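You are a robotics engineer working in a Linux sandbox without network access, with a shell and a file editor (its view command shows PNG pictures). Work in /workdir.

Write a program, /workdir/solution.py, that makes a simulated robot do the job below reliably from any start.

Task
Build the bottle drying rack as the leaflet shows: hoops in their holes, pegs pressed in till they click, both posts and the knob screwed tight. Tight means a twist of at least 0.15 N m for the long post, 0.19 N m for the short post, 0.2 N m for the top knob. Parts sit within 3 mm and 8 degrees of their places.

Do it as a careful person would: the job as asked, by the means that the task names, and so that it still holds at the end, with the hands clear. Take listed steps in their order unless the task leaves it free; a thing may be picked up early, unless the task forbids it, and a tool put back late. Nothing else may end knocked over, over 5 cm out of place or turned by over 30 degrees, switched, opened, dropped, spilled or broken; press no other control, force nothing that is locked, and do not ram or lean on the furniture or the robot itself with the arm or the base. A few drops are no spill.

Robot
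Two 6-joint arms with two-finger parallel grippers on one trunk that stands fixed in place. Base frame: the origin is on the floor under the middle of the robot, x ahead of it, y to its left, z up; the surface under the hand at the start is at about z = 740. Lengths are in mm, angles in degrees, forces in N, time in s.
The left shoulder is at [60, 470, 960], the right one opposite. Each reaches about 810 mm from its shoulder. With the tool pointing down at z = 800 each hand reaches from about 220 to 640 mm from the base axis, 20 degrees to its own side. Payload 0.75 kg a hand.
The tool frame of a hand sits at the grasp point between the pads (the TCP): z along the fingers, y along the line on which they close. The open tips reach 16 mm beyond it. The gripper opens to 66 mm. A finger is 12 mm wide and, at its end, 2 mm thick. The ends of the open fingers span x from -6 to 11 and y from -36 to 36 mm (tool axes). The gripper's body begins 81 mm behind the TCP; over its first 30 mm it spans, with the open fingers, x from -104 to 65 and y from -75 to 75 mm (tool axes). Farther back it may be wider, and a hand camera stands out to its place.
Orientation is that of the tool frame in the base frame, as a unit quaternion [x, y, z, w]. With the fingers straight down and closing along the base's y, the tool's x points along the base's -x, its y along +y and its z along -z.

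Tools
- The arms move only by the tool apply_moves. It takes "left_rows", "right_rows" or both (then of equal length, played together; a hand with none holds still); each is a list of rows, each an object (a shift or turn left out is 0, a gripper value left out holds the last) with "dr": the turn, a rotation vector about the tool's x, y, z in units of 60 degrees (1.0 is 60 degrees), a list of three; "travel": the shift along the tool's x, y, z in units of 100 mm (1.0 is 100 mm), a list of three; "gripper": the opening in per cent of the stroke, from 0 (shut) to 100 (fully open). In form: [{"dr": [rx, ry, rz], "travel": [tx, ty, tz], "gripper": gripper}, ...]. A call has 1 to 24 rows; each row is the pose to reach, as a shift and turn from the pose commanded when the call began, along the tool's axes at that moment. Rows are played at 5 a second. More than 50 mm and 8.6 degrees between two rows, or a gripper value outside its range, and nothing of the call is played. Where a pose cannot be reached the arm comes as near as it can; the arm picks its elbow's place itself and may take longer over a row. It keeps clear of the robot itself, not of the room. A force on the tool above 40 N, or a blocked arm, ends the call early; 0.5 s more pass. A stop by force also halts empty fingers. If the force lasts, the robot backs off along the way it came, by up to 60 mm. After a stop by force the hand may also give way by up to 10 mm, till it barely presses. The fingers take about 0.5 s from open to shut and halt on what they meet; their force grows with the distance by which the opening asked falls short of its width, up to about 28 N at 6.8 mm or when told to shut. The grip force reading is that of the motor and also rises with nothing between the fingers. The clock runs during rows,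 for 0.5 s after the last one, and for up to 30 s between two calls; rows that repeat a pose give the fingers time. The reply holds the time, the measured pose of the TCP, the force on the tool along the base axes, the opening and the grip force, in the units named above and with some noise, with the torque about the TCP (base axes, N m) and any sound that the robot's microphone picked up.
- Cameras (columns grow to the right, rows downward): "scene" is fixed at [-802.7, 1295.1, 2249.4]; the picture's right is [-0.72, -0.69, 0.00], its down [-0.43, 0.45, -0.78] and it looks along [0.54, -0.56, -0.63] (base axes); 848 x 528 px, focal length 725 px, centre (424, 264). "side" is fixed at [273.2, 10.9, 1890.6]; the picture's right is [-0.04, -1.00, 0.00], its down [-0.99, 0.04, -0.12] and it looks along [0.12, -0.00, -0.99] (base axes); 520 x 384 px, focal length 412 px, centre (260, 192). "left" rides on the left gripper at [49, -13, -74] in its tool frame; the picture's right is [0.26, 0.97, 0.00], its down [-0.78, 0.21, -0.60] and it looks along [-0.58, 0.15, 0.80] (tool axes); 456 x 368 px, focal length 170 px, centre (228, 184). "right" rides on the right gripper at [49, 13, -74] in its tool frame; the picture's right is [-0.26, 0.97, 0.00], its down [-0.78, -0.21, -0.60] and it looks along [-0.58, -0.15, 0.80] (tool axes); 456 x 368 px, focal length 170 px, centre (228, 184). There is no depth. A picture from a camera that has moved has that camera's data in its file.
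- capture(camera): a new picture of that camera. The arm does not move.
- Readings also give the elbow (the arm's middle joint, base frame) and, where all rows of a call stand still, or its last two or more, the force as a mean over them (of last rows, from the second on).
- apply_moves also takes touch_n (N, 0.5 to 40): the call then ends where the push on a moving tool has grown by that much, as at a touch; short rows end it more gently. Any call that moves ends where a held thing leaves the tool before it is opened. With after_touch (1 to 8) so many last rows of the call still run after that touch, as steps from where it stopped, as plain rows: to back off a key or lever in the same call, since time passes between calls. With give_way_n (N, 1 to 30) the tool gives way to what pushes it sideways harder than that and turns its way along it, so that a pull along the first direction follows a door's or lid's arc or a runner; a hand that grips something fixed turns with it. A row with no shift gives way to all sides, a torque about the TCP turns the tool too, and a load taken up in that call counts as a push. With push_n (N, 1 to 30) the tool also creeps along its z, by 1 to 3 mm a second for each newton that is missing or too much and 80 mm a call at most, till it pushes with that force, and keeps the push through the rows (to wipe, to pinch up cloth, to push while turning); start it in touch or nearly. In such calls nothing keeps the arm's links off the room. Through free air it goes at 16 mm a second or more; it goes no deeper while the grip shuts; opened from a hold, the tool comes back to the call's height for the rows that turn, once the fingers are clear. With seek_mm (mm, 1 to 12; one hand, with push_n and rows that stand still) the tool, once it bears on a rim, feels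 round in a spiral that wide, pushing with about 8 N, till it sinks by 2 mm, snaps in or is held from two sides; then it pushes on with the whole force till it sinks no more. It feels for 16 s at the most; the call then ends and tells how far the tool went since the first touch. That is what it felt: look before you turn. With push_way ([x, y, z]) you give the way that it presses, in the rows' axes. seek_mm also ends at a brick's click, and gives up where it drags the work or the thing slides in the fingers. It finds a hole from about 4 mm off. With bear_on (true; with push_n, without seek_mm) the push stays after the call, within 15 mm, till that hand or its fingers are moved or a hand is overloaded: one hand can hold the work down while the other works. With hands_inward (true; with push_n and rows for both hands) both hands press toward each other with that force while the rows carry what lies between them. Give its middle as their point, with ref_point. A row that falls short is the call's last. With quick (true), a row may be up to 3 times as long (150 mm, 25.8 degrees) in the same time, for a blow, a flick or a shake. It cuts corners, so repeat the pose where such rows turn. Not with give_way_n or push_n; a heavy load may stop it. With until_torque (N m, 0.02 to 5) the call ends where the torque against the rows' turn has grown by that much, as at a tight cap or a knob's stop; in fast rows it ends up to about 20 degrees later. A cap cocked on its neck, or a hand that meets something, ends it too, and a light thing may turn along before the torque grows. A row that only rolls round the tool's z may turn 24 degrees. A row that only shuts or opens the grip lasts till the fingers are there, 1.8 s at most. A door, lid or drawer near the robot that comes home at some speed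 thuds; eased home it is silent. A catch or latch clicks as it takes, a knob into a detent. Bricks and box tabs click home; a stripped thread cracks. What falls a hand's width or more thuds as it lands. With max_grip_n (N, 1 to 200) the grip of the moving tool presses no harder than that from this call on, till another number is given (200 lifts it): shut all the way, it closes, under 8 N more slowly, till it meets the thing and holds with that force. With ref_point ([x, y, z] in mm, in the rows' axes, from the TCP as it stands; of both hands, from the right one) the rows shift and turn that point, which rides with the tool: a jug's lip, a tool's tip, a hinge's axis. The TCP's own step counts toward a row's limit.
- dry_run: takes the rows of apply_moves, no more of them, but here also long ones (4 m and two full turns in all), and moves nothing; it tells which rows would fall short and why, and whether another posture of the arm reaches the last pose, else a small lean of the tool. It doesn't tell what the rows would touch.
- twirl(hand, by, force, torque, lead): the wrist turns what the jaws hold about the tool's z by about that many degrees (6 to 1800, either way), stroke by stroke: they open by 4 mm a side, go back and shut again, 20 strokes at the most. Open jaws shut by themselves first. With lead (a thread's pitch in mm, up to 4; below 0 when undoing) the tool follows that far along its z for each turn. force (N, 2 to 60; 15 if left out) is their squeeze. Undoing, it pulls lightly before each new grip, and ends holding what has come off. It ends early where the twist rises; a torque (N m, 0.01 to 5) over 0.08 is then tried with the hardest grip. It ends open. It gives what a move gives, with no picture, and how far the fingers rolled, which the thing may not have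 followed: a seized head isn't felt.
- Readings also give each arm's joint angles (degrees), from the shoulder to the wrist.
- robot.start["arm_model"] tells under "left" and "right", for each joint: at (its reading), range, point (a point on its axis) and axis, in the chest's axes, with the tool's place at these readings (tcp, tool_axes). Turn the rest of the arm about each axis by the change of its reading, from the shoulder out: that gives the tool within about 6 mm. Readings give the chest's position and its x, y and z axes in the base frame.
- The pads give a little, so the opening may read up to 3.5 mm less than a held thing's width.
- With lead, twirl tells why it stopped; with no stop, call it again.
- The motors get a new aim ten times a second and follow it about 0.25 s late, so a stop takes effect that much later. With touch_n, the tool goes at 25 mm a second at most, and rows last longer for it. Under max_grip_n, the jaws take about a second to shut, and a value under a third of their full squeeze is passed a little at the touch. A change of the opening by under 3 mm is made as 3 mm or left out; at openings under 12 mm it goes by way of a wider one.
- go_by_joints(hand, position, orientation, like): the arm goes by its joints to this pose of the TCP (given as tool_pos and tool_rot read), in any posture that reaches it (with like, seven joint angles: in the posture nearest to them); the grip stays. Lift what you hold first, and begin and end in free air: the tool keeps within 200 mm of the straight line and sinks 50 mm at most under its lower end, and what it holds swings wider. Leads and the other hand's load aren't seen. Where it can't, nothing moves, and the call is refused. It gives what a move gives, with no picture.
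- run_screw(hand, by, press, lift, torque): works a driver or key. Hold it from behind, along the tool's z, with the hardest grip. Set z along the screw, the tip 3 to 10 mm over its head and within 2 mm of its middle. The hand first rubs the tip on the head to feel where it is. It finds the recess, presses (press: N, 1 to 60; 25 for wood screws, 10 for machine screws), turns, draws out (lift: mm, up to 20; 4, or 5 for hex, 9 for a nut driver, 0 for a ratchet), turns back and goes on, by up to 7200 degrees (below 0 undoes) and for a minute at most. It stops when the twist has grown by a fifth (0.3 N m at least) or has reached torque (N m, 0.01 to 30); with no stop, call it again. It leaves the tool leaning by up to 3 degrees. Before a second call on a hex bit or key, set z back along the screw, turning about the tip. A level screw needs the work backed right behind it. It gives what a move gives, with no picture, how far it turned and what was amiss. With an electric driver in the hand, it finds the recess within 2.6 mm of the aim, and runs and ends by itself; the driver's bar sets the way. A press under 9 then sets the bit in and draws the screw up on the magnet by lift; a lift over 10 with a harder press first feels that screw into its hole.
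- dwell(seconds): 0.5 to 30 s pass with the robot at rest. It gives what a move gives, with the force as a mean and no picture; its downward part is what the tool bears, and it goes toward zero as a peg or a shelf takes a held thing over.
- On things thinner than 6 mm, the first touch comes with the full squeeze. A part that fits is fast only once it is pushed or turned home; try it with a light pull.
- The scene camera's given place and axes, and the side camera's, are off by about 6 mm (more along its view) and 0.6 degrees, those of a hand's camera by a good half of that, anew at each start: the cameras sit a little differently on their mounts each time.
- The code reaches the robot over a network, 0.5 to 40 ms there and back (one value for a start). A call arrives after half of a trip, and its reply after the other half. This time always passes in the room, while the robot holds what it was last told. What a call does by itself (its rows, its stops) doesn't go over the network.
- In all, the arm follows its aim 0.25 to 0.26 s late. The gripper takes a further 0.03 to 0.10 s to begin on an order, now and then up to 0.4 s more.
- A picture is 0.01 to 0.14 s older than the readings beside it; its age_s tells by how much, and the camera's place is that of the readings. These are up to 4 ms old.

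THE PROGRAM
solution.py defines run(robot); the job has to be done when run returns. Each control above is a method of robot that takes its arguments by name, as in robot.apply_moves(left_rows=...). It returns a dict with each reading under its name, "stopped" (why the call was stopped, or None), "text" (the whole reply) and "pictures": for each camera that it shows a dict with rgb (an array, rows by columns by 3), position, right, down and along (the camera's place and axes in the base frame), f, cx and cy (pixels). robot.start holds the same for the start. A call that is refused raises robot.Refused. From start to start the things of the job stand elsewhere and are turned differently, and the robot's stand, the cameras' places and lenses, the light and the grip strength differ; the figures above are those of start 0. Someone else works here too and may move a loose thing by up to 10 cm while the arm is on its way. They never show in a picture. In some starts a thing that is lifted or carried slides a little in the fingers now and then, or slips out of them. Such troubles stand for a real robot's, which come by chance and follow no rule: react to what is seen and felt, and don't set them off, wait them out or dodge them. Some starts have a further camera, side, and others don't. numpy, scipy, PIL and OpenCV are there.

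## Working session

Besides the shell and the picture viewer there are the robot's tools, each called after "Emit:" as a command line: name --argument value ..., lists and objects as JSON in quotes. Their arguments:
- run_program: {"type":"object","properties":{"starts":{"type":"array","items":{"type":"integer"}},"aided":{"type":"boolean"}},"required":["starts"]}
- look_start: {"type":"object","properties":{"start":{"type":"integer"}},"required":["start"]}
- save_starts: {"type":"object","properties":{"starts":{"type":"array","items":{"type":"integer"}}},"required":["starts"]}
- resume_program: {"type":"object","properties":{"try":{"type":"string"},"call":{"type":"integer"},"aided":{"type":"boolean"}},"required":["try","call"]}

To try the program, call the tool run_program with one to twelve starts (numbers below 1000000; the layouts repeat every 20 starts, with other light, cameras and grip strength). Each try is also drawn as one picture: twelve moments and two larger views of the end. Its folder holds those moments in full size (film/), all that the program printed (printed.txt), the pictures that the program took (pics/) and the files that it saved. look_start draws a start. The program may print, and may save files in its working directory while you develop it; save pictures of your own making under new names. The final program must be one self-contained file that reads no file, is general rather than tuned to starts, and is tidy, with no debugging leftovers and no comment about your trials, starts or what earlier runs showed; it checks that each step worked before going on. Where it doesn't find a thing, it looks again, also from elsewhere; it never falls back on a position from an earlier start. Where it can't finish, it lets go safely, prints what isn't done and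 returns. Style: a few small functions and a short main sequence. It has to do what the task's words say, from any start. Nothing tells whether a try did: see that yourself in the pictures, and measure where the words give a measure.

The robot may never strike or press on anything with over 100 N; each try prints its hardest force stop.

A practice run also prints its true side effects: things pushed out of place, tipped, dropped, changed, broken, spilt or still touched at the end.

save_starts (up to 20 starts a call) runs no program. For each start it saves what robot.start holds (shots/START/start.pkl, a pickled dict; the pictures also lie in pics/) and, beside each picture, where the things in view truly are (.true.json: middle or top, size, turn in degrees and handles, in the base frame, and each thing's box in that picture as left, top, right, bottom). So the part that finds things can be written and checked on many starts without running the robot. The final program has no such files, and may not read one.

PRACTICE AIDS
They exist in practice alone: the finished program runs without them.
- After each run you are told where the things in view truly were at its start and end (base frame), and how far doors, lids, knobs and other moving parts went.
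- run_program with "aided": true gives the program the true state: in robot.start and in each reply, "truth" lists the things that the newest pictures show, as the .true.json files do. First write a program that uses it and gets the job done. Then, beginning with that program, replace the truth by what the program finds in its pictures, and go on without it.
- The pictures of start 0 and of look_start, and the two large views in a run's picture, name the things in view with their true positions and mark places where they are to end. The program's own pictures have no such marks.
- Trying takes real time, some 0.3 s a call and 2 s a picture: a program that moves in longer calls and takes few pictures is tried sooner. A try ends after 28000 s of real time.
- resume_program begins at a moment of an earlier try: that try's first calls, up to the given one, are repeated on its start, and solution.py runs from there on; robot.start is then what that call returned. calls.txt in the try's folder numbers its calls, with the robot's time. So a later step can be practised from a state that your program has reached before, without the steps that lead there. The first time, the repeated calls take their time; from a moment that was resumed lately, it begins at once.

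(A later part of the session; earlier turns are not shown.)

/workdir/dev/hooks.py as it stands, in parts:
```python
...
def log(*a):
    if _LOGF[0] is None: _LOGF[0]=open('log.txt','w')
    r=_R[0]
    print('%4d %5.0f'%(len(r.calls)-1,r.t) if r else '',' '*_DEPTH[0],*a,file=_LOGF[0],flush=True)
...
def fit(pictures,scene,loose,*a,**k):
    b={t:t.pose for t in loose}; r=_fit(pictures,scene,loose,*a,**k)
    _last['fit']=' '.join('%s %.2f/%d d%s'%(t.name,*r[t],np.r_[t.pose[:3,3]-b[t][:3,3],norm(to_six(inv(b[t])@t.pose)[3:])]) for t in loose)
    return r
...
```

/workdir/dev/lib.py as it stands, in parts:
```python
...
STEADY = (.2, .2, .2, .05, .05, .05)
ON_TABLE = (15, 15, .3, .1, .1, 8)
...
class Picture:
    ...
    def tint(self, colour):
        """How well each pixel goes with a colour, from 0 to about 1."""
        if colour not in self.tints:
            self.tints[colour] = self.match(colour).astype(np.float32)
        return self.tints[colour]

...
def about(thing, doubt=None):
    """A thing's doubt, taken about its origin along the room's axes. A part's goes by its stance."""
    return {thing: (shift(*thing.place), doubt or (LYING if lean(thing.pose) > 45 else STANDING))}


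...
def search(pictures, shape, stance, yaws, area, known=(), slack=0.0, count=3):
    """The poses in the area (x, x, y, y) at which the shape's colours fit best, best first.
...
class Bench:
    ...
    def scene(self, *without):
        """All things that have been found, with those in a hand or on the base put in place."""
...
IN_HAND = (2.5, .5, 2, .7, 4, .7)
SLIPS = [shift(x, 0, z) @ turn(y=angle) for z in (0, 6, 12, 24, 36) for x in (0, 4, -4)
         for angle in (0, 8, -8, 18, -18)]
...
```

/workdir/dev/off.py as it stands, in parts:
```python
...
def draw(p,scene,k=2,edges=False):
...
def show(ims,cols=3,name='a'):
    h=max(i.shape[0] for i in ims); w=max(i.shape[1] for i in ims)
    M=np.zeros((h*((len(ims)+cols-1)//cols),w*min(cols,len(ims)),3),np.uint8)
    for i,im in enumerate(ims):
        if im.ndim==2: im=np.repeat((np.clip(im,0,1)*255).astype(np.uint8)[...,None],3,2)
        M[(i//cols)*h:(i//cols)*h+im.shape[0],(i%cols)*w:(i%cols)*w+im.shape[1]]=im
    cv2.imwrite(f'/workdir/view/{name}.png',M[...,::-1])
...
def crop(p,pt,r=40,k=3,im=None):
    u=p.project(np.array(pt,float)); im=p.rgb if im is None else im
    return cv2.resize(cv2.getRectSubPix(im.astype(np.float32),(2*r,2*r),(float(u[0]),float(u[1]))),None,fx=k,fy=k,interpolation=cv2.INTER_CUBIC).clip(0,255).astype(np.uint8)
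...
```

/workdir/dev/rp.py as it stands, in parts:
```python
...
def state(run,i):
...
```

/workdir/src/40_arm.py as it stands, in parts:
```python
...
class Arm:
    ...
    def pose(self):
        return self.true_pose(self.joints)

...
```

Emit:
run_program --starts '[200,201,202,203,204,205,206,207,208,209]' --aided true

```text
start 200: the program ran to its end; ended at 1266 s after 726 calls; force stops 1, the hardest at 40 N; side effects: none; picture: runs/023_start200/film.png
truly, at the start (base frame, mm): rack base middle [428.0, 7.0, 755.0], turned -84.0 degrees; lid hoop middle [379.0, 458.0, 783.0], turned -109.0 degrees; lid hoop middle [356.0, 392.0, 783.0], turned -109.0 degrees; lid hoop middle [334.0, 326.0, 783.0], turned -109.0 degrees; yellow crown middle [385.0, -275.0, 761.0], turned -90.0 degrees; blue crown middle [417.0, -370.0, 761.0], turned 78.0 degrees; long green peg middle [535.0, 405.0, 817.0], turned -109.0 degrees; long green peg middle [512.0, 339.0, 817.0], turned -109.0 degrees; long green peg middle [490.0, 272.0, 817.0], turned -109.0 degrees; short orange peg middle [469.0, 428.0, 789.0], turned -109.0 degrees; short orange peg middle [446.0, 361.0, 789.0], turned -109.0 degrees; short orange peg middle [423.0, 295.0, 789.0], turned -109.0 degrees; long post middle [525.0, -245.0, 804.0], turned -90.0 degrees; short post middle [363.0, -500.0, 753.0], turned 149.0 degrees; top knob middle [465.0, -241.0, 761.0], turned 119.0 degrees; peg insert middle [423.0, 369.0, 749.0], turned -109.0 degrees
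truly, at the end (base frame, mm): rack base middle [407.0, 24.0, 755.0], turned -124.0 degrees; lid hoop middle [290.0, -66.0, 795.0], turned -123.0 degrees; lid hoop middle [335.0, 0.0, 795.0], turned -124.0 degrees; lid hoop middle [312.0, -33.0, 795.0], turned -123.0 degrees; yellow crown middle [382.0, -85.0, 868.0], turned -34.0 degrees; blue crown middle [382.0, -86.0, 937.0], turned 146.0 degrees; long green peg middle [457.0, 8.0, 829.0], turned -137.0 degrees; long green peg middle [529.0, 116.0, 829.0], turned -142.0 degrees; long green peg middle [493.0, 62.0, 829.0], turned -125.0 degrees; short orange peg middle [378.0, 61.0, 801.0], turned -161.0 degrees; short orange peg middle [450.0, 169.0, 802.0], turned -147.0 degrees; short orange peg middle [414.0, 115.0, 801.0], turned -154.0 degrees; long post middle [382.0, -86.0, 817.0], turned -75.0 degrees; short post middle [382.0, -86.0, 906.0], turned 0.0 degrees; top knob middle [382.0, -86.0, 951.0], turned -77.0 degrees; peg insert middle [421.0, 369.0, 749.0], turned -109.0 degrees
press_peg: the orange peg does not click
press_peg: the orange peg does not click
press_peg: the left arm stopped in row 3 (left hand): the force on the tool passed its limit at 40 N (the readings are from after the stop); the commanded pose is now the measured one
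press_peg: the orange peg is not where it was seen

start 201: the program ran to its end; ended at 1185 s after 726 calls; force stops 0; side effects: none; picture: runs/023_start201/film.png
truly, at the start (base frame, mm): rack base middle [565.0, 74.0, 755.0], turned -99.0 degrees; lid hoop middle [409.0, 486.0, 783.0], turned -85.0 degrees; lid hoop middle [415.0, 416.0, 783.0], turned -85.0 degrees; lid hoop middle [421.0, 347.0, 783.0], turned -85.0 degrees; yellow crown middle [467.0, -219.0, 761.0], turned 97.0 degrees; blue crown middle [455.0, -335.0, 761.0], turned -90.0 degrees; long green peg middle [574.0, 500.0, 817.0], turned -85.0 degrees; long green peg middle [579.0, 430.0, 817.0], turned -85.0 degrees; long green peg middle [585.0, 361.0, 817.0], turned -85.0 degrees; short orange peg middle [504.0, 494.0, 789.0], turned -85.0 degrees; short orange peg middle [510.0, 424.0, 789.0], turned -85.0 degrees; short orange peg middle [516.0, 355.0, 789.0], turned -85.0 degrees; long post middle [575.0, -195.0, 804.0], turned -90.0 degrees; short post middle [461.0, -446.0, 753.0], turned 126.0 degrees; top knob middle [536.0, -416.0, 756.0], turned -44.0 degrees; peg insert middle [485.0, 422.0, 749.0], turned -85.0 degrees
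truly, at the end (base frame, mm): rack base middle [368.0, 14.0, 755.0], turned -96.0 degrees; lid hoop middle [315.0, -41.0, 795.0], turned -96.0 degrees; lid hoop middle [311.0, -80.0, 795.0], turned -96.0 degrees; lid hoop middle [307.0, -120.0, 795.0], turned 84.0 degrees; yellow crown middle [396.0, -95.0, 868.0], turned 173.0 degrees; blue crown middle [397.0, -95.0, 937.0], turned -7.0 degrees; long green peg middle [433.0, 153.0, 829.0], turned -149.0 degrees; long green peg middle [426.0, 88.0, 829.0], turned -150.0 degrees; long green peg middle [419.0, 23.0, 829.0], turned -138.0 degrees; short orange peg middle [339.0, 163.0, 802.0], turned -129.0 degrees; short orange peg middle [332.0, 98.0, 802.0], turned -158.0 degrees; short orange peg middle [325.0, 34.0, 801.0], turned -141.0 degrees; long post middle [397.0, -95.0, 817.0], turned -59.0 degrees; short post middle [397.0, -95.0, 906.0], turned -63.0 degrees; top knob middle [397.0, -95.0, 951.0], turned 81.0 degrees; peg insert middle [477.0, 420.0, 749.0], turned -85.0 degrees

start 202: the program ran to its end; ended at 949 s after 573 calls; force stops 0; side effects: none; picture: runs/023_start202/film.png
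truly, at the start (base frame, mm): rack base middle [426.0, -90.0, 755.0], turned -84.0 degrees; lid hoop middle [327.0, 353.0, 783.0], turned -91.0 degrees; lid hoop middle [326.0, 283.0, 783.0], turned -91.0 degrees; lid hoop middle [325.0, 213.0, 783.0], turned -91.0 degrees; yellow crown middle [372.0, -383.0, 761.0], turned 104.0 degrees; blue crown middle [388.0, -481.0, 761.0], turned 177.0 degrees; long green peg middle [492.0, 352.0, 817.0], turned -91.0 degrees; long green peg middle [491.0, 282.0, 817.0], turned -91.0 degrees; long green peg middle [490.0, 212.0, 817.0], turned -91.0 degrees; short orange peg middle [422.0, 352.0, 789.0], turned -91.0 degrees; short orange peg middle [421.0, 282.0, 789.0], turned -91.0 degrees; short orange peg middle [420.0, 212.0, 789.0], turned -91.0 degrees; long post middle [475.0, -345.0, 804.0], turned -90.0 degrees; short post middle [274.0, -130.0, 753.0], turned 99.0 degrees; top knob middle [417.0, -574.0, 756.0], turned 22.0 degrees; peg insert middle [396.0, 283.0, 749.0], turned -91.0 degrees
truly, at the end (base frame, mm): rack base middle [361.0, -51.0, 755.0], turned -133.0 degrees; lid hoop middle [286.0, -63.0, 795.0], turned -133.0 degrees; lid hoop middle [259.0, -92.0, 795.0], turned -133.0 degrees; lid hoop middle [232.0, -122.0, 795.0], turned -133.0 degrees; yellow crown middle [319.0, -155.0, 868.0], turned 136.0 degrees; blue crown middle [319.0, -155.0, 937.0], turned -132.0 degrees; long green peg middle [496.0, 21.0, 829.0], turned -116.0 degrees; long green peg middle [452.0, -27.0, 829.0], turned -124.0 degrees; long green peg middle [408.0, -74.0, 829.0], turned -133.0 degrees; short orange peg middle [427.0, 86.0, 801.0], turned -124.0 degrees; short orange peg middle [383.0, 38.0, 802.0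], turned -125.0 degrees; short orange peg middle [338.0, -9.0, 801.0], turned -116.0 degrees; long post middle [319.0, -155.0, 817.0], turned 24.0 degrees; short post middle [319.0, -155.0, 906.0], turned -2.0 degrees; top knob middle [319.0, -155.0, 951.0], turned -76.0 degrees; tree insert middle [390.0, -420.0, 744.0], turned -90.0 degrees

start 203: the program ran to its end; ended at 1665 s after 1054 calls; force stops 0; side effects: none; picture: runs/023_start203/film.png
truly, at the start (base frame, mm): rack base middle [498.0, -58.0, 755.0], turned 92.0 degrees; lid hoop middle [343.0, 339.0, 783.0], turned -84.0 degrees; lid hoop middle [350.0, 269.0, 783.0], turned -84.0 degrees; lid hoop middle [358.0, 199.0, 783.0], turned -84.0 degrees; yellow crown middle [392.0, -361.0, 761.0], turned -43.0 degrees; blue crown middle [405.0, -485.0, 761.0], turned -90.0 degrees; long green peg middle [507.0, 357.0, 817.0], turned -84.0 degrees; long green peg middle [514.0, 288.0, 817.0], turned -84.0 degrees; long green peg middle [522.0, 218.0, 817.0], turned -84.0 degrees; short orange peg middle [437.0, 349.0, 789.0], turned -84.0 degrees; short orange peg middle [445.0, 280.0, 789.0], turned -84.0 degrees; short orange peg middle [453.0, 210.0, 789.0], turned -84.0 degrees; long post middle [525.0, -345.0, 804.0], turned -90.0 degrees; short post middle [326.0, -581.0, 753.0], turned -30.0 degrees; top knob middle [593.0, -282.0, 756.0], turned 116.0 degrees; peg insert middle [420.0, 277.0, 749.0], turned -84.0 degrees
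truly, at the end (base frame, mm): rack base middle [382.0, -84.0, 755.0], turned -79.0 degrees; lid hoop middle [363.0, -230.0, 795.0], turned 101.0 degrees; lid hoop middle [355.0, -191.0, 795.0], turned 101.0 degrees; lid hoop middle [347.0, -152.0, 795.0], turned 101.0 degrees; yellow crown middle [442.0, -180.0, 868.0], turned -83.0 degrees; blue crown middle [442.0, -180.0, 937.0], turned -79.0 degrees; long green peg middle [404.0, 67.0, 829.0], turned -121.0 degrees; long green peg middle [416.0, 4.0, 829.0], turned -123.0 degrees; long green peg middle [428.0, -60.0, 829.0], turned -126.0 degrees; short orange peg middle [310.0, 49.0, 801.0], turned -136.0 degrees; short orange peg middle [323.0, -14.0, 801.0], turned -119.0 degrees; short orange peg middle [335.0, -78.0, 801.0], turned -111.0 degrees; long post middle [442.0, -180.0, 817.0], turned -5.0 degrees; short post middle [442.0, -180.0, 906.0], turned 56.0 degrees; top knob middle [442.0, -180.0, 951.0], turned 172.0 degrees; tree insert middle [441.0, -420.0, 744.0], turned -90.0 degrees
screw_on: the right arm stopped in row 3 (right hand): the held thing left the tool; the commanded pose is now the measured one
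Not sure: the fingers slip on the short post at 0.19 N m
Not sure: the fingers slip on the top knob at 0.19 N m

start 204: the program ran to its end; ended at 998 s after 606 calls; force stops 0; side effects: none; picture: runs/023_start204/film.png
truly, at the start (base frame, mm): rack base middle [382.0, 35.0, 755.0], turned -93.0 degrees; lid hoop middle [293.0, 451.0, 783.0], turned -88.0 degrees; lid hoop middle [295.0, 381.0, 783.0], turned -88.0 degrees; lid hoop middle [297.0, 311.0, 783.0], turned -88.0 degrees; yellow crown middle [335.0, -275.0, 761.0], turned -90.0 degrees; blue crown middle [355.0, -385.0, 761.0], turned -90.0 degrees; long green peg middle [458.0, 455.0, 817.0], turned -88.0 degrees; long green peg middle [460.0, 385.0, 817.0], turned -88.0 degrees; long green peg middle [462.0, 315.0, 817.0], turned -88.0 degrees; short orange peg middle [388.0, 453.0, 789.0], turned -88.0 degrees; short orange peg middle [390.0, 383.0, 789.0], turned -88.0 degrees; short orange peg middle [392.0, 313.0, 789.0], turned -88.0 degrees; long post middle [475.0, -245.0, 804.0], turned -90.0 degrees; short post middle [595.0, -288.0, 753.0], turned 132.0 degrees; top knob middle [361.0, -499.0, 756.0], turned 97.0 degrees; peg insert middle [365.0, 383.0, 749.0], turned -88.0 degrees
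truly, at the end (base frame, mm): rack base middle [347.0, 38.0, 755.0], turned -101.0 degrees; lid hoop middle [290.0, -11.0, 795.0], turned -101.0 degrees; lid hoop middle [282.0, -50.0, 795.0], turned -101.0 degrees; lid hoop middle [273.0, -89.0, 795.0], turned 79.0 degrees; yellow crown middle [366.0, -72.0, 868.0], turned -12.0 degrees; blue crown middle [366.0, -72.0, 937.0], turned -12.0 degrees; long green peg middle [425.0, 171.0, 829.0], turned -112.0 degrees; long green peg middle [412.0, 107.0, 829.0], turned -101.0 degrees; long green peg middle [399.0, 43.0, 829.0], turned -129.0 degrees; short orange peg middle [331.0, 190.0, 802.0], turned -132.0 degrees; short orange peg middle [319.0, 126.0, 802.0], turned -131.0 degrees; short orange peg middle [306.0, 62.0, 801.0], turned -118.0 degrees; long post middle [366.0, -72.0, 817.0], turned 10.0 degrees; short post middle [366.0, -72.0, 906.0], turned 1.0 degrees; top knob middle [366.0, -72.0, 951.0], turned -52.0 degrees; peg insert middle [364.0, 382.0, 749.0], turned -88.0 degrees
screw_on: the right arm stopped in row 13 (right hand): the held thing left the tool; the commanded pose is now the measured one

start 205: the program ran to its end; ended at 1182 s after 753 calls; force stops 0; side effects: none; picture: runs/023_start205/film.png
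truly, at the start (base frame, mm): rack base middle [464.0, -21.0, 755.0], turned -179.0 degrees; lid hoop middle [368.0, 347.0, 783.0], turned -103.0 degrees; lid hoop middle [352.0, 279.0, 783.0], turned -103.0 degrees; lid hoop middle [336.0, 210.0, 783.0], turned -103.0 degrees; yellow crown middle [404.0, -351.0, 761.0], turned -16.0 degrees; blue crown middle [449.0, -476.0, 761.0], turned 140.0 degrees; long green peg middle [528.0, 310.0, 817.0], turned -103.0 degrees; long green peg middle [513.0, 242.0, 817.0], turned -103.0 degrees; long green peg middle [497.0, 173.0, 817.0], turned -103.0 degrees; short orange peg middle [460.0, 326.0, 789.0], turned -103.0 degrees; short orange peg middle [444.0, 257.0, 789.0], turned -103.0 degrees; short orange peg middle [429.0, 189.0, 789.0], turned -103.0 degrees; long post middle [525.0, -345.0, 804.0], turned -90.0 degrees; short post middle [455.0, -615.0, 753.0], turned 123.0 degrees; top knob middle [610.0, -242.0, 756.0], turned -56.0 degrees; peg insert middle [420.0, 263.0, 749.0], turned -103.0 degrees
truly, at the end (base frame, mm): rack base middle [386.0, -51.0, 755.0], turned -105.0 degrees; lid hoop middle [306.0, -174.0, 795.0], turned -105.0 degrees; lid hoop middle [316.0, -135.0, 795.0], turned -105.0 degrees; lid hoop middle [326.0, -97.0, 795.0], turned -105.0 degrees; yellow crown middle [399.0, -162.0, 868.0], turned 72.0 degrees; blue crown middle [398.0, -162.0, 937.0], turned -106.0 degrees; long green peg middle [471.0, 77.0, 829.0], turned -123.0 degrees; long green peg middle [455.0, 14.0, 829.0], turned -111.0 degrees; long green peg middle [438.0, -49.0, 829.0], turned -130.0 degrees; short orange peg middle [379.0, 101.0, 802.0], turned -135.0 degrees; short orange peg middle [363.0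, 38.0, 801.0], turned -135.0 degrees; short orange peg middle [346.0, -25.0, 801.0], turned -122.0 degrees; long post middle [398.0, -162.0, 817.0], turned 15.0 degrees; short post middle [398.0, -162.0, 906.0], turned 107.0 degrees; top knob middle [398.0, -162.0, 951.0], turned 172.0 degrees; tree insert middle [440.0, -420.0, 744.0], turned -90.0 degrees
Not sure: the fingers slip on the short post at 0.17 N m

start 206: the program ran to its end; ended at 950 s after 572 calls; force stops 0; side effects: none; picture: runs/023_start206/film.png
truly, at the start (base frame, mm): rack base middle [458.0, -32.0, 755.0], turned -63.0 degrees; lid hoop middle [363.0, 388.0, 783.0], turned -87.0 degrees; lid hoop middle [366.0, 318.0, 783.0], turned -87.0 degrees; lid hoop middle [370.0, 248.0, 783.0], turned -87.0 degrees; yellow crown middle [383.0, -329.0, 761.0], turned -90.0 degrees; blue crown middle [403.0, -439.0, 761.0], turned -90.0 degrees; long green peg middle [527.0, 396.0, 817.0], turned -87.0 degrees; long green peg middle [531.0, 327.0, 817.0], turned -87.0 degrees; long green peg middle [535.0, 257.0, 817.0], turned -87.0 degrees; short orange peg middle [457.0, 393.0, 789.0], turned -87.0 degrees; short orange peg middle [461.0, 323.0, 789.0], turned -87.0 degrees; short orange peg middle [465.0, 253.0, 789.0], turned -87.0 degrees; long post middle [523.0, -299.0, 804.0], turned -90.0 degrees; short post middle [523.0, -374.0, 784.0], turned -90.0 degrees; top knob middle [523.0, -449.0, 761.0], turned -90.0 degrees; peg insert middle [436.0, 322.0, 749.0], turned -87.0 degrees
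truly, at the end (base frame, mm): rack base middle [420.0, 2.0, 755.0], turned -130.0 degrees; lid hoop middle [345.0, -14.0, 795.0], turned -130.0 degrees; lid hoop middle [320.0, -45.0, 795.0], turned -130.0 degrees; lid hoop middle [294.0, -76.0, 795.0], turned -130.0 degrees; yellow crown middle [384.0, -104.0, 868.0], turned -41.0 degrees; blue crown middle [383.0, -104.0, 937.0], turned -41.0 degrees; long green peg middle [551.0, 82.0, 829.0], turned -113.0 degrees; long green peg middle [509.0, 32.0, 829.0], turned -115.0 degrees; long green peg middle [468.0, -18.0, 829.0], turned -128.0 degrees; short orange peg middle [478.0, 143.0, 801.0], turned -109.0 degrees; short orange peg middle [436.0, 93.0, 801.0], turned -113.0 degrees; short orange peg middle [395.0, 43.0, 801.0], turned -110.0 degrees; long post middle [384.0, -104.0, 817.0], turned 15.0 degrees; short post middle [384.0, -104.0, 906.0], turned 5.0 degrees; top knob middle [384.0, -104.0, 951.0], turned 106.0 degrees; tree insert middle [438.0, -374.0, 744.0], turned -90.0 degrees

start 207: the program ran to its end; ended at 1258 s after 776 calls; force stops 0; side effects: none; picture: runs/023_start207/film.png
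truly, at the start (base frame, mm): rack base middle [494.0, -69.0, 755.0], turned -87.0 degrees; lid hoop middle [339.0, 354.0, 783.0], turned -83.0 degrees; lid hoop middle [348.0, 284.0, 783.0], turned -83.0 degrees; lid hoop middle [356.0, 215.0, 783.0], turned -83.0 degrees; yellow crown middle [385.0, -375.0, 761.0], turned -90.0 degrees; blue crown middle [405.0, -485.0, 761.0], turned -90.0 degrees; long green peg middle [503.0, 374.0, 817.0], turned -83.0 degrees; long green peg middle [512.0, 304.0, 817.0], turned -83.0 degrees; long green peg middle [520.0, 235.0, 817.0], turned -83.0 degrees; short orange peg middle [434.0, 365.0, 789.0], turned -83.0 degrees; short orange peg middle [442.0, 296.0, 789.0], turned -83.0 degrees; short orange peg middle [451.0, 226.0, 789.0], turned -83.0 degrees; long post middle [525.0, -345.0, 804.0], turned -90.0 degrees; short post middle [317.0, -163.0, 753.0], turned -160.0 degrees; top knob middle [336.0, -565.0, 756.0], turned 84.0 degrees; peg insert middle [417.0, 293.0, 749.0], turned -83.0 degrees
truly, at the end (base frame, mm): rack base middle [373.0, -54.0, 755.0], turned -105.0 degrees; lid hoop middle [312.0, -101.0, 795.0], turned -105.0 degrees; lid hoop middle [303.0, -139.0, 795.0], turned -105.0 degrees; lid hoop middle [293.0, -178.0, 795.0], turned -105.0 degrees; yellow crown middle [385.0, -167.0, 868.0], turned -18.0 degrees; blue crown middle [386.0, -166.0, 937.0], turned -16.0 degrees; long green peg middle [458.0, 73.0, 829.0], turned -103.0 degrees; long green peg middle [442.0, 10.0, 829.0], turned -135.0 degrees; long green peg middle [425.0, -53.0, 830.0], turned -132.0 degrees; short orange peg middle [366.0, 97.0, 801.0], turned -115.0 degrees; short orange peg middle [350.0, 34.0, 801.0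], turned -117.0 degrees; short orange peg middle [333.0, -29.0, 802.0], turned -116.0 degrees; long post middle [385.0, -166.0, 817.0], turned 1.0 degrees; short post middle [385.0, -166.0, 906.0], turned -3.0 degrees; top knob middle [385.0, -166.0, 951.0], turned 11.0 degrees; tree insert middle [440.0, -420.0, 744.0], turned -90.0 degrees

start 208: the program ran to its end; ended at 1386 s after 857 calls; force stops 0; side effects: none; picture: runs/023_start208/film.png
truly, at the start (base frame, mm): rack base middle [508.0, -130.0, 755.0], turned -89.0 degrees; lid hoop middle [401.0, 290.0, 783.0], turned -95.0 degrees; lid hoop middle [395.0, 220.0, 783.0], turned -95.0 degrees; lid hoop middle [388.0, 150.0, 783.0], turned -95.0 degrees; yellow crown middle [435.0, -425.0, 761.0], turned -90.0 degrees; blue crown middle [455.0, -535.0, 761.0], turned -90.0 degrees; long green peg middle [566.0, 275.0, 817.0], turned -95.0 degrees; long green peg middle [559.0, 205.0, 817.0], turned -95.0 degrees; long green peg middle [553.0, 135.0, 817.0], turned -95.0 degrees; short orange peg middle [496.0, 281.0, 789.0], turned -95.0 degrees; short orange peg middle [489.0, 211.0, 789.0], turned -95.0 degrees; short orange peg middle [483.0, 142.0, 789.0], turned -95.0 degrees; long post middle [575.0, -395.0, 804.0], turned -90.0 degrees; short post middle [711.0, -376.0, 753.0], turned 24.0 degrees; top knob middle [366.0, -256.0, 756.0], turned -148.0 degrees; peg insert middle [465.0, 214.0, 749.0], turned -95.0 degrees
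truly, at the end (base frame, mm): rack base middle [385.0, -92.0, 755.0], turned -90.0 degrees; lid hoop middle [338.0, -232.0, 795.0], turned -90.0 degrees; lid hoop middle [338.0, -192.0, 795.0], turned -90.0 degrees; lid hoop middle [339.0, -152.0, 795.0], turned -90.0 degrees; yellow crown middle [425.0, -197.0, 868.0], turned -3.0 degrees; blue crown middle [425.0, -197.0, 937.0], turned -90.0 degrees; long green peg middle [435.0, 53.0, 829.0], turned -120.0 degrees; long green peg middle [435.0, -12.0, 829.0], turned -119.0 degrees; long green peg middle [435.0, -77.0, 829.0], turned -132.0 degrees; short orange peg middle [340.0, 53.0, 801.0], turned -134.0 degrees; short orange peg middle [340.0, -12.0, 801.0], turned -134.0 degrees; short orange peg middle [340.0, -77.0, 801.0], turned -130.0 degrees; long post middle [425.0, -197.0, 817.0], turned 9.0 degrees; short post middle [425.0, -197.0, 906.0], turned 125.0 degrees; top knob middle [425.0, -197.0, 951.0], turned 6.0 degrees; tree insert middle [497.0, -467.0, 744.0], turned -91.0 degrees
set_crown: the yellow crown is not where it was seen

start 209: the program ran to its end; ended at 1037 s after 639 calls; force stops 0; side effects: none; picture: runs/023_start209/film.png
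truly, at the start (base frame, mm): rack base middle [434.0, -87.0, 755.0], turned -93.0 degrees; lid hoop middle [377.0, 351.0, 783.0], turned -94.0 degrees; lid hoop middle [372.0, 281.0, 783.0], turned -94.0 degrees; lid hoop middle [367.0, 212.0, 783.0], turned -94.0 degrees; yellow crown middle [384.0, -366.0, 761.0], turned -89.0 degrees; blue crown middle [403.0, -473.0, 761.0], turned -88.0 degrees; long green peg middle [541.0, 339.0, 817.0], turned -94.0 degrees; long green peg middle [536.0, 270.0, 817.0], turned -94.0 degrees; long green peg middle [531.0, 200.0, 817.0], turned -94.0 degrees; short orange peg middle [471.0, 344.0, 789.0], turned -94.0 degrees; short orange peg middle [466.0, 275.0, 789.0], turned -94.0 degrees; short orange peg middle [461.0, 205.0, 789.0], turned -94.0 degrees; long post middle [523.0, -334.0, 804.0], turned -89.0 degrees; short post middle [462.0, -490.0, 758.0], turned 126.0 degrees; top knob middle [471.0, -611.0, 756.0], turned 138.0 degrees; peg insert middle [441.0, 276.0, 749.0], turned -94.0 degrees
truly, at the end (base frame, mm): rack base middle [381.0, -56.0, 755.0], turned -101.0 degrees; lid hoop middle [324.0, -106.0, 795.0], turned -101.0 degrees; lid hoop middle [316.0, -145.0, 795.0], turned -101.0 degrees; lid hoop middle [309.0, -185.0, 795.0], turned -100.0 degrees; yellow crown middle [401.0, -166.0, 868.0], turned -12.0 degrees; blue crown middle [401.0, -166.0, 937.0], turned -12.0 degrees; long green peg middle [457.0, 77.0, 829.0], turned -156.0 degrees; long green peg middle [445.0, 13.0, 829.0], turned -137.0 degrees; long green peg middle [433.0, -51.0, 829.0], turned -132.0 degrees; short orange peg middle [364.0, 95.0, 801.0], turned -137.0 degrees; short orange peg middle [352.0, 31.0, 801.0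], turned -128.0 degrees; short orange peg middle [340.0, -33.0, 802.0], turned -116.0 degrees; long post middle [401.0, -167.0, 817.0], turned 13.0 degrees; short post middle [401.0, -167.0, 906.0], turned 100.0 degrees; top knob middle [401.0, -167.0, 951.0], turned -20.0 degrees; tree insert middle [437.0, -407.0, 744.0], turned -89.0 degrees
```

```bash
cd /workdir; python3 dev/st.py 023
```

```text
200 DD h2 h h o@13 [203 press_peg the orange peg does not click] [222 press_peg the orange peg does not click] {241 []  3 (left hand): the force on the tool passed its limit at 40 N (the} [241 move the left arm stopped in row 3 (left hand): the force on] P [287 pick the orange peg is not where it was seen] o@13 o@10 g@13 g@13 g@16 lp (4:0.37 ) y P sp (3:0.32 y0) b tk (6:0.30 y0b0) END | 726 1266
201 DDD h h h PINCH DDDDDDDD o@13 o@13 o@13 g@16 g@16 g@13 lp (4:0.39 ) y P sp (3:0.38 y0) b tk (6:0.46 y-1b-1) END | 726 1185
202 P DDD h h h o@13 o@13 o@13 g@13 g@16 g@13 lp (3:0.32 ) y sp (3:0.36 y-1) b tk (6:0.38 y-1b1) END | 573 949
203 P DD h h h PINCH DDDDDDDDDDDDDD o@16 o2@22 o@13 g@16 g@16 g@13 lp (4:0.13,0.24 ) y P sp {737 []  3 (right hand): the held thing left the tool} [737 move the right arm stopped in row 3 (right hand): the held t] (5:0.05,0.17,0.19,0.16,0.18 y-3) b tk (9:0.19,0.15,0.17,0.12 y-4b0) END | 1054 1665
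204 D h2 h h o@13 o@13 o@13 g@10 g@10 g@16 lp (3:0.38 ) y P P sp (3:0.34 y-1) b {475 ['heard: thud']  13 (right hand): the held thing left the tool} [475 move the right arm stopped in row 13 (right hand): the held ] tk (6:0.31 y-1b-1) END | 606 998
205 h h h P DDDDD o@13 o@16 o@13 g@13 g@13 g@13 lp2 (3:0.23 ) y P sp (6:0.13,0.17,0.14,0.14 y-3) b tk (9:0.19,0.20,0.19,0.33 y-3b-1) END | 753 1182
206 DDD h h h o@16 o2@16 o@13 g@10 g@16 g@16 lp (3:0.32 ) y sp (3:0.26 y-1) b tk (6:0.33 y-1b-1) END | 572 950
207 P DDD h h h2 DD o@10 o@16 o@13 g@13 g@13 g@13 lp2 (5:0.20,0.20,0.23 ) y P sp (6:0.17,0.15,0.21,0.14 y-3) b tk (6:0.31 y-3b-1) END | 776 1258
208 P DDDD h h2 h DDDDDD o@10 o2@13 o@16 D g@16 g@13 g@13 lp (3:0.29 ) [521 pick the yellow crown is not where it was seen] y P P sp (6:0.21,0.16,0.24,0.18 y-2) b tk (6:0.34 y-3b0) END | 857 1386
209 DDD h2 h2 h DD o@10 o@13 o@13 g@16 g@13 g@13 lp (3:0.35 ) y P sp (3:0.31 y-1) b tk (6:0.34 y-1b-1) END | 639 1037
```

```bash
cd /workdir; lg(){ awk -v a=$2 -v b=$3 '$1>=a && $1<=b' runs/$1/log.txt | cut -c1-${4:-150}; }; lg 023_start200 186 243 | grep -v "^.*glance"; echo; lg 023_start203 640 830 110 | grep "roll\|step\|stroke\|!!\|screw"
```

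```text
 187   326    grip ('tips', array([808.9, 808.8]))
 189   330   pick -> F [ 1.1 -1.4 -1.7] T -0.02 open 10.9 
 189   330   pecks orange peg
 191   332   check_grip -> ('orange peg 0.81/31 d[ 0.5 -1.2  0.2  0.8]', 'slid', array([ 1.2, -0.5,  0.2]), '1') 
 193   334   check_grip -> ('orange peg 0.76/17 d[ 1.2 -0.9  1.5  0.3]', 'slid', array([29.6,  0.2, -1. ]), '18') 
 194   337   push foot [ 0.4 -0.6 15.6]
 195   338   push -> foot [-0.9  1.3  9.1]F [-0.3 -0.1  1.1] T -0.07 open 10.9 
 196   339   press -> 4 foot [-1.7  2.1  4.1]F [-4.   4.2 -0.3] T -0.03 open 10.9 
 197   340   press -> 10 foot [-2.5  2.8 -3.3]F [ 1.5 -0.7  0.6] T 0.04 open 10.9 
 198   342   press -> 13 foot [ -1.    0.7 -10.3]F [-2.8  2.2  8.8] T 0.01 open 10.9 
 199   343   press -> 16 foot [  1.7  -2.  -11.6]F [ 3.1 -2.9 18.5] T -0.02 open 10.9 
 200   344   press -> 19 foot [  3.8  -3.5 -12.6]F [ 2.8 -3.  20.3] T 0.03 open 10.9 
 201   345   press -> 22 foot [  4.9  -5.4 -13.6]F [ 4.6 -4.1 20.9] T 0.02 open 10.9 
 202   346   press -> 25 foot [  5.   -5.6 -15.8]F [ 5.7 -5.  22.1] T -0.02 open 11.2 
 203   347   press -> 28 foot [  5.9  -5.9 -19. ]F [  9.6 -10.3  23. ] T 0.08 open 10.9 
 203   347  TROUBLE in press_peg the orange peg does not click
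 203   347  recover 1
 208   360  recover -> ok 
 208   360   pecks orange peg
 210   365   check_grip -> ('orange peg 0.72/40 d[-8.3  1.1  3.   3.8]', 'slid', array([32.9,  0.5,  5.6]), '19') 
 212   368   check_grip -> ('orange peg 0.05/20 d[-4.1 -0.1 -0.4  2. ]', 'slid', array([-3.4,  0.4,  0.4]), '2') 
 213   371   push foot [-0.9  0.6 14.2]
 214   372   push -> foot [-0.8  0.1  7.4]F [ 6.5 -4.7 -1.9] T 0.04 open 10.9 
 215   373   press -> 4 foot [-1.1 -0.1  3. ]F [-5.7  4.2  0.1] T -0.01 open 10.9 
 216   374   press -> 10 foot [-0.7  2.6 -8.8]F [-3.3  3.4  1.1] T 0.03 open 10.9 
 217   376   press -> 13 foot [  1.    1.1 -15.5]F [ 1.7 -1.   0.6] T 0.05 open 10.9 
 218   377   press -> 16 foot [ -2.1   4.9 -33.5]F [-4.1  4.2  2.8] T 0.04 open 10.9 
 219   378   press -> 19 foot [ -0.7   6.5 -50.5]F [-2.1  3.1  6.7] T 0.02 open 10.9 
 220   379   press -> 22 foot [  1.8   7.2 -59.5]F [ 0.7  2.9 18.8] T 0.04 open 10.9 
 221   380   press -> 25 foot [  1.6   7.  -59.6]F [ 1.9  4.3 30.3] T -0.09 open 10.9 
 222   381   press -> 28 foot [  1.8   6.8 -59.7]F [ 1.2  3.6 25.4] T -0.17 open 10.9 
 222   381  TROUBLE in press_peg the orange peg does not click
 222   381  recover 2
 227   394  recover -> ok 
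 227   394   pecks orange peg
 229   398   check_grip -> ('orange peg 0.17/18 d[-8.5 -5.2 -0.9  4.6]', 'slid', array([-0.9, -0.4, -1.6]), '3') 
 231   401   check_grip -> ('orange peg 0.71/17 d[-1.7 -1.4 -1.   1. ]', 'slid', array([ 9.7, -0.3,  1.4]), '7') 
 232   403   push foot [ 1.1  0.1 15.3]
 233   404   push -> foot [ 0.1 -0.8  9.6]F [-0.2  0.4  1.6] T 0.04 open 10.9 
 234   405   press -> 4 foot [-1.8  2.7  1.5]F [-2.4  0.4  0.2] T -0.04 open 10.9 
 235   406   press -> 10 foot [ 2.5  2.3 -0.7]F [ 0.1 -0.5  0.9] T 0.04 open 10.9 
 236   408   press -> 13 foot [ -3.2   7.  -19.9]F [-1.1  0.1  0.2] T 0.07 open 10.9 
 237   409   press -> 16 foot [ -3.6   8.4 -41.6]F [-2.7  3.1  1.3] T -0.01 open 10.9 
 238   410   press -> 19 foot [ -3.    9.5 -60.9]F [0.8 1.6 6.1] T 0.00 open 10.9 
 239   411   press -> 22 foot [ -3.1   8.4 -62.2]F [-11.1  13.7  31. ] T 0.03 open 11.2 
 240   412   press -> 25 foot [ -2.5   8.3 -62.1]F [-2.9  6.3 25.1] T -0.22 open 10.9 
 241   413      !! [] stopped in row 3 (left hand): the force on the tool passed its limit at 40 N (the readings are from after the stop); the command
 241   413     TROUBLE in move the left arm stopped in row 3 (left hand): the force on the tool passed its limit at 40 N (the readings are from after 
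 241   413  recover 3

 692  1136    roll -> 290 False q6 144 F [0.1 2.4 2. ] T 0.06 open 25.0 
 696  1142   stroke -> -0.10 
 702  1153    roll -> 290 False q6 143 F [-0.5  0.2 -0.1] T 0.04 open 24.8 
 706  1159   stroke -> -0.10 
 714  1172      !! [] stopped in row 13 (right hand): the torque grew by the amount asked; the commanded pose 
 714  1172    roll -> 290 True q6 144 F [0.9 0.9 1.6] T -0.15 open 24.6 
 715  1174    move -> step q6 147 F [-0.3 -0.5  0.9] T 0.37 open 24.6 
 716  1175    move -> step q6 152 F [ 0.2 -0.5 -0.7] T 0.34 open 24.6 
 717  1176    move -> step q6 157 F [-2.3 -2.8 -2.8] T 0.26 open 24.8 
 718  1177    move -> step q6 162 F [-2.6 -2.  -2.1] T 0.26 open 24.4 
 719  1178    move -> step q6 167 F [-2.4 -2.8 -3.8] T 0.25 open 24.6 
 723  1184   stroke -> 0.15 
 729  1193      !! [] stopped in row 2 (right hand): the torque grew by the amount asked; the commanded pose i
 729  1193    roll -> 290 True q6 -141 F [ 1.6 -0.3 -2.5] T -0.20 open 22.1 
 730  1194    move -> step q6 -139 F [ 3.  -2.1  0.8] T 0.22 open 21.4 
 731  1195    move -> step q6 -133 F [ 2.3 -0.5 -0.2] T 0.17 open 20.6 
 732  1196    move -> step q6 -129 F [ 2.4 -1.3  0.5] T 0.13 open 19.9 
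 733  1197    move -> step q6 -124 F [ 4.5 -1.3  3.5] T 0.19 open 19.1 
 734  1198    move -> step q6 -119 F [ 2.2 -3.1  0.2] T 0.24 open 18.7 
 735  1199    move -> step q6 -114 F [ 1.4 -4.3 -0.7] T 0.11 open 17.4 
 736  1200    move -> step q6 -108 F [ 3.1 -4.4  5. ] T 0.21 open 16.6 
 737  1202     !! [] stopped in row 3 (right hand): the held thing left the tool; the commanded pose is now th
 770  1258  screw_on short post
 778  1274      !! [] stopped in row 2 (right hand): the torque grew by the amount asked; the commanded pose i
 778  1274    roll -> 290 True q6 -139 F [4.8 5.3 1.5] T -0.25 open 23.5 
 779  1275    move -> step q6 -136 F [3.2 0.3 0.6] T 0.19 open 23.1 
 780  1276    move -> step q6 -131 F [ 2.7 -0.3 -0.1] T 0.30 open 22.7 
 781  1277    move -> step q6 -126 F [ 3.4 -0.7  0.6] T 0.24 open 22.5 
 782  1279    move -> step q6 -121 F [ 2.6 -0.1  0.2] T 0.15 open 21.6 
 783  1280    move -> step q6 -116 F [ 2.3 -1.8  0.9] T 0.17 open 21.0 
 784  1281    move -> step q6 -111 F [ 0.7 -2.7  0.7] T 0.17 open 20.2 
 785  1283    move -> step q6 -106 F [ 2.4 -4.1  0.6] T 0.10 open 19.3 
 786  1284    move -> step q6 -101 F [ 1.4 -4.4 -1. ] T 0.12 open 18.5 
 787  1285    move -> step q6 -96 F [ 2.  -4.6  3.4] T 0.19 open 17.6 
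 791  1291   stroke -> 0.05 
 798  1300      !! [] stopped in row 2 (right hand): the torque grew by the amount asked; the commanded pose i
 798  1300    roll -> 290 True q6 -140 F [1.9 2.2 2.8] T -0.14 open 24.6 
 799  1301    move -> step q6 -137 F [ 0.1 -0.1 -0.7] T 0.24 open 24.6 
 800  1302    move -> step q6 -132 F [ 1.  -0.4  1.3] T 0.27 open 24.6 
 801  1304    move -> step q6 -127 F [-0.3 -0.8 -0.3] T 0.32 open 24.6 
 802  1305    move -> step q6 -122 F [-0.1 -0.4 -0.3] T 0.29 open 24.6 
 803  1306    move -> step q6 -117 F [ 0.7  0.  -0.7] T 0.36 open 24.6 
 804  1307    move -> step q6 -112 F [-0.5 -0.2  0.1] T 0.34 open 24.6 
 805  1308    move -> step q6 -106 F [1.3 0.6 0.1] T 0.27 open 24.6 
 806  1309    move -> step q6 -102 F [-0.3 -0.3 -0.3] T 0.23 open 24.6 
 807  1310    move -> step q6 -97 F [-0.1  0.1  0.3] T 0.31 open 24.6 
 811  1316   stroke -> 0.17 
 818  1326      !! [] stopped in row 2 (right hand): the torque grew by the amount asked; the commanded pose i
 818  1326    roll -> 290 True q6 -139 F [-0.2  0.9  1.6] T -0.24 open 24.6 
 819  1327    move -> step q6 -135 F [-0.2  0.2  0.4] T 0.26 open 24.6 
 820  1328    move -> step q6 -130 F [ 0.3 -0.5  0.7] T 0.25 open 24.6 
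 821  1329    move -> step q6 -125 F [ 1.1 -1.1  0.1] T 0.30 open 24.6 
 822  1330    move -> step q6 -120 F [ 0.1 -1.2  0.4] T 0.29 open 24.6 
 823  1331    move -> step q6 -115 F [-0.2 -0.8  0.1] T 0.38 open 24.6 
 824  1332    move -> step q6 -110 F [-1.5 -1.  -0.5] T 0.29 open 24.6 
 825  1333    move -> step q6 -105 F [-1.3 -2.  -0.1] T 0.31 open 24.6 
 826  1334    move -> step q6 -100 F [-2.  -2.4  0.2] T 0.25 open 24.6 
 827  1336    move -> step q6 -95 F [-1.9 -0.8  0.2] T 0.32 open 24.6 
```

```bash
cd /workdir; python3 - <<'E'
import re,glob,numpy as np
rows=[]
for f in sorted(glob.glob('runs/023_*/log.txt')):
    for l in open(f):
        if 'check_grip ->' in l:
            m=re.search(r"\('(.*?) ([\d.]+)/(\d+) d.*'slid', array\(\[(.*?)\]\), '(\d+)'",l)
            v=np.array([float(x) for x in m[4].split(',')])
            rows.append((f[14:17],l.split()[0],m[1],float(m[2]),int(m[3]),v,int(m[5])))
print(len(rows))
for r in rows:
    if np.linalg.norm(r[5])>4.5 or r[6]>5 or r[3]<.7: print(*r)
import collections
d=collections.defaultdict(list)
for r in rows: d[r[2]].append((r[3],r[4]))
for k,v in d.items(): print(k,len(v),np.percentile(np.array(v),(0,10,50),axis=0).T.round(2).tolist())
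E
```

```text
288
200 193 orange peg 0.76 17 [29.6  0.2 -1. ] 18
200 210 orange peg 0.72 40 [32.9  0.5  5.6] 19
200 212 orange peg 0.05 20 [-3.4  0.4  0.4] 2
200 229 orange peg 0.17 18 [-0.9 -0.4 -1.6] 3
200 231 orange peg 0.71 17 [ 9.7 -0.3  1.4] 7
200 250 orange peg 0.04 25 [-0.2  0.1 -2. ] 0
204 74 hoop 0.91 66 [-0.   3.6 -4.3] 3
hoop 36 [[0.84, 0.87, 0.91], [50.0, 52.5, 64.5]]
orange peg 73 [[0.04, 0.77, 1.0], [17.0, 23.2, 27.0]]
green peg 60 [[0.86, 0.96, 0.99], [51.0, 54.8, 89.0]]
long post 24 [[0.81, 0.84, 0.94], [99.0, 99.3, 105.5]]
yellow crown 20 [[0.91, 0.93, 0.96], [203.0, 220.1, 234.5]]
short post 32 [[0.71, 0.85, 0.94], [69.0, 90.0, 99.0]]
blue crown 20 [[0.82, 0.85, 0.9], [147.0, 148.9, 163.0]]
top knob 23 [[0.72, 0.84, 0.94], [47.0, 49.0, 53.0]]
```

```bash
cd /workdir; cat > dev/q.py <<'E'
from rp import *
ims=[]
for c in (190,192):
  try: B,a,p=state('023_start200',c)
  except KeyError: B,a,p=state('023_start200',c+1)
  sc=B.scene(); fit([p],sc,about(B.base,ON_TABLE),(),(7,5,3,2,2),STEADY); part=a.held; out=[]
  for slip in SLIPS:
    part.pose=a.pose@slip@inv(a.grasp)
    sh,n=fit([copy.copy(p)],sc,{part:(a.pose,IN_HAND)},(),(7,5,3,2,2),STEADY)[part]; out.append('%.2f/%d'%(sh,n))
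  print(p.n,*out)
  sc=B.scene(); m=part.place
  ims+=[crop(p,m,45,5),crop(p,m,45,5,draw(p,sc,1)),crop(p,m,45,5,np.repeat(p.tint('orange')[...,None]*150,3,2))]
show(ims,3)
E
python3 dev/q.py 2>&1 | cut -c1-800
```

```text
191 0.81/31 0.62/34 0.54/28 0.33/55 0.57/23 0.82/28 0.53/36 0.83/30 0.32/56 0.57/21 0.83/29 0.83/29 0.59/27 0.49/39 0.71/17 0.86/29 0.63/35 0.83/30 0.31/55 0.52/21 0.67/30 0.37/41 0.62/29 0.22/55 0.33/21 0.83/29 0.79/29 0.60/25 0.34/56 0.57/21 0.65/26 0.45/40 0.66/29 0.25/52 0.29/21 0.64/28 0.38/37 0.64/28 0.27/55 0.28/18 0.59/32 0.62/29 0.69/26 0.55/40 0.29/21 0.59/27 0.44/32 0.67/27 0.51/45 0.19/21 0.46/28 0.24/46 0.64/28 0.26/54 0.30/23 0.61/28 0.45/33 0.59/27 0.33/48 0.26/19 0.46/28 0.40/35 0.65/26 0.31/51 0.43/23 0.41/29 0.36/36 0.70/27 0.28/53 0.29/24 0.65/26 0.35/34 0.67/24 0.32/50 0.32/25
193 0.61/28 0.64/33 0.63/27 0.31/52 0.68/19 0.61/31 0.58/33 0.61/28 0.30/54 0.58/19 0.60/30 0.59/34 0.63/27 0.33/52 0.68/19 0.61/28 0.63/30 0.50/26 0.31/49 0.61/18 0.38/29 0.61/31 0.35/26 0.18/50 0.38/16 0.70/30 0.65/31 0.60/25 0.27/48 0.76/17 0.44/25 0.37/30 0.44/25 0.16/44 0.38/16 0.47/30 0.38/32 0.39/23 0.16/51 0.22/18 0.50/28 0.45/31 0.33/24 0.41/41 0.35/17 0.36/28 0.38/29 0.52/23 0.18/44 0.21/19 0.39/28 0.19/42 0.36/22 0.12/50 0.05/19 0.58/26 0.41/29 0.50/22 0.24/45 0.28/18 0.59/22 0.16/44 0.55/20 0.14/49 0.05/20 0.64/22 0.17/42 0.43/21 0.15/52 0.20/20 0.52/23 0.19/36 0.52/21 0.16/50 0.14/22
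```

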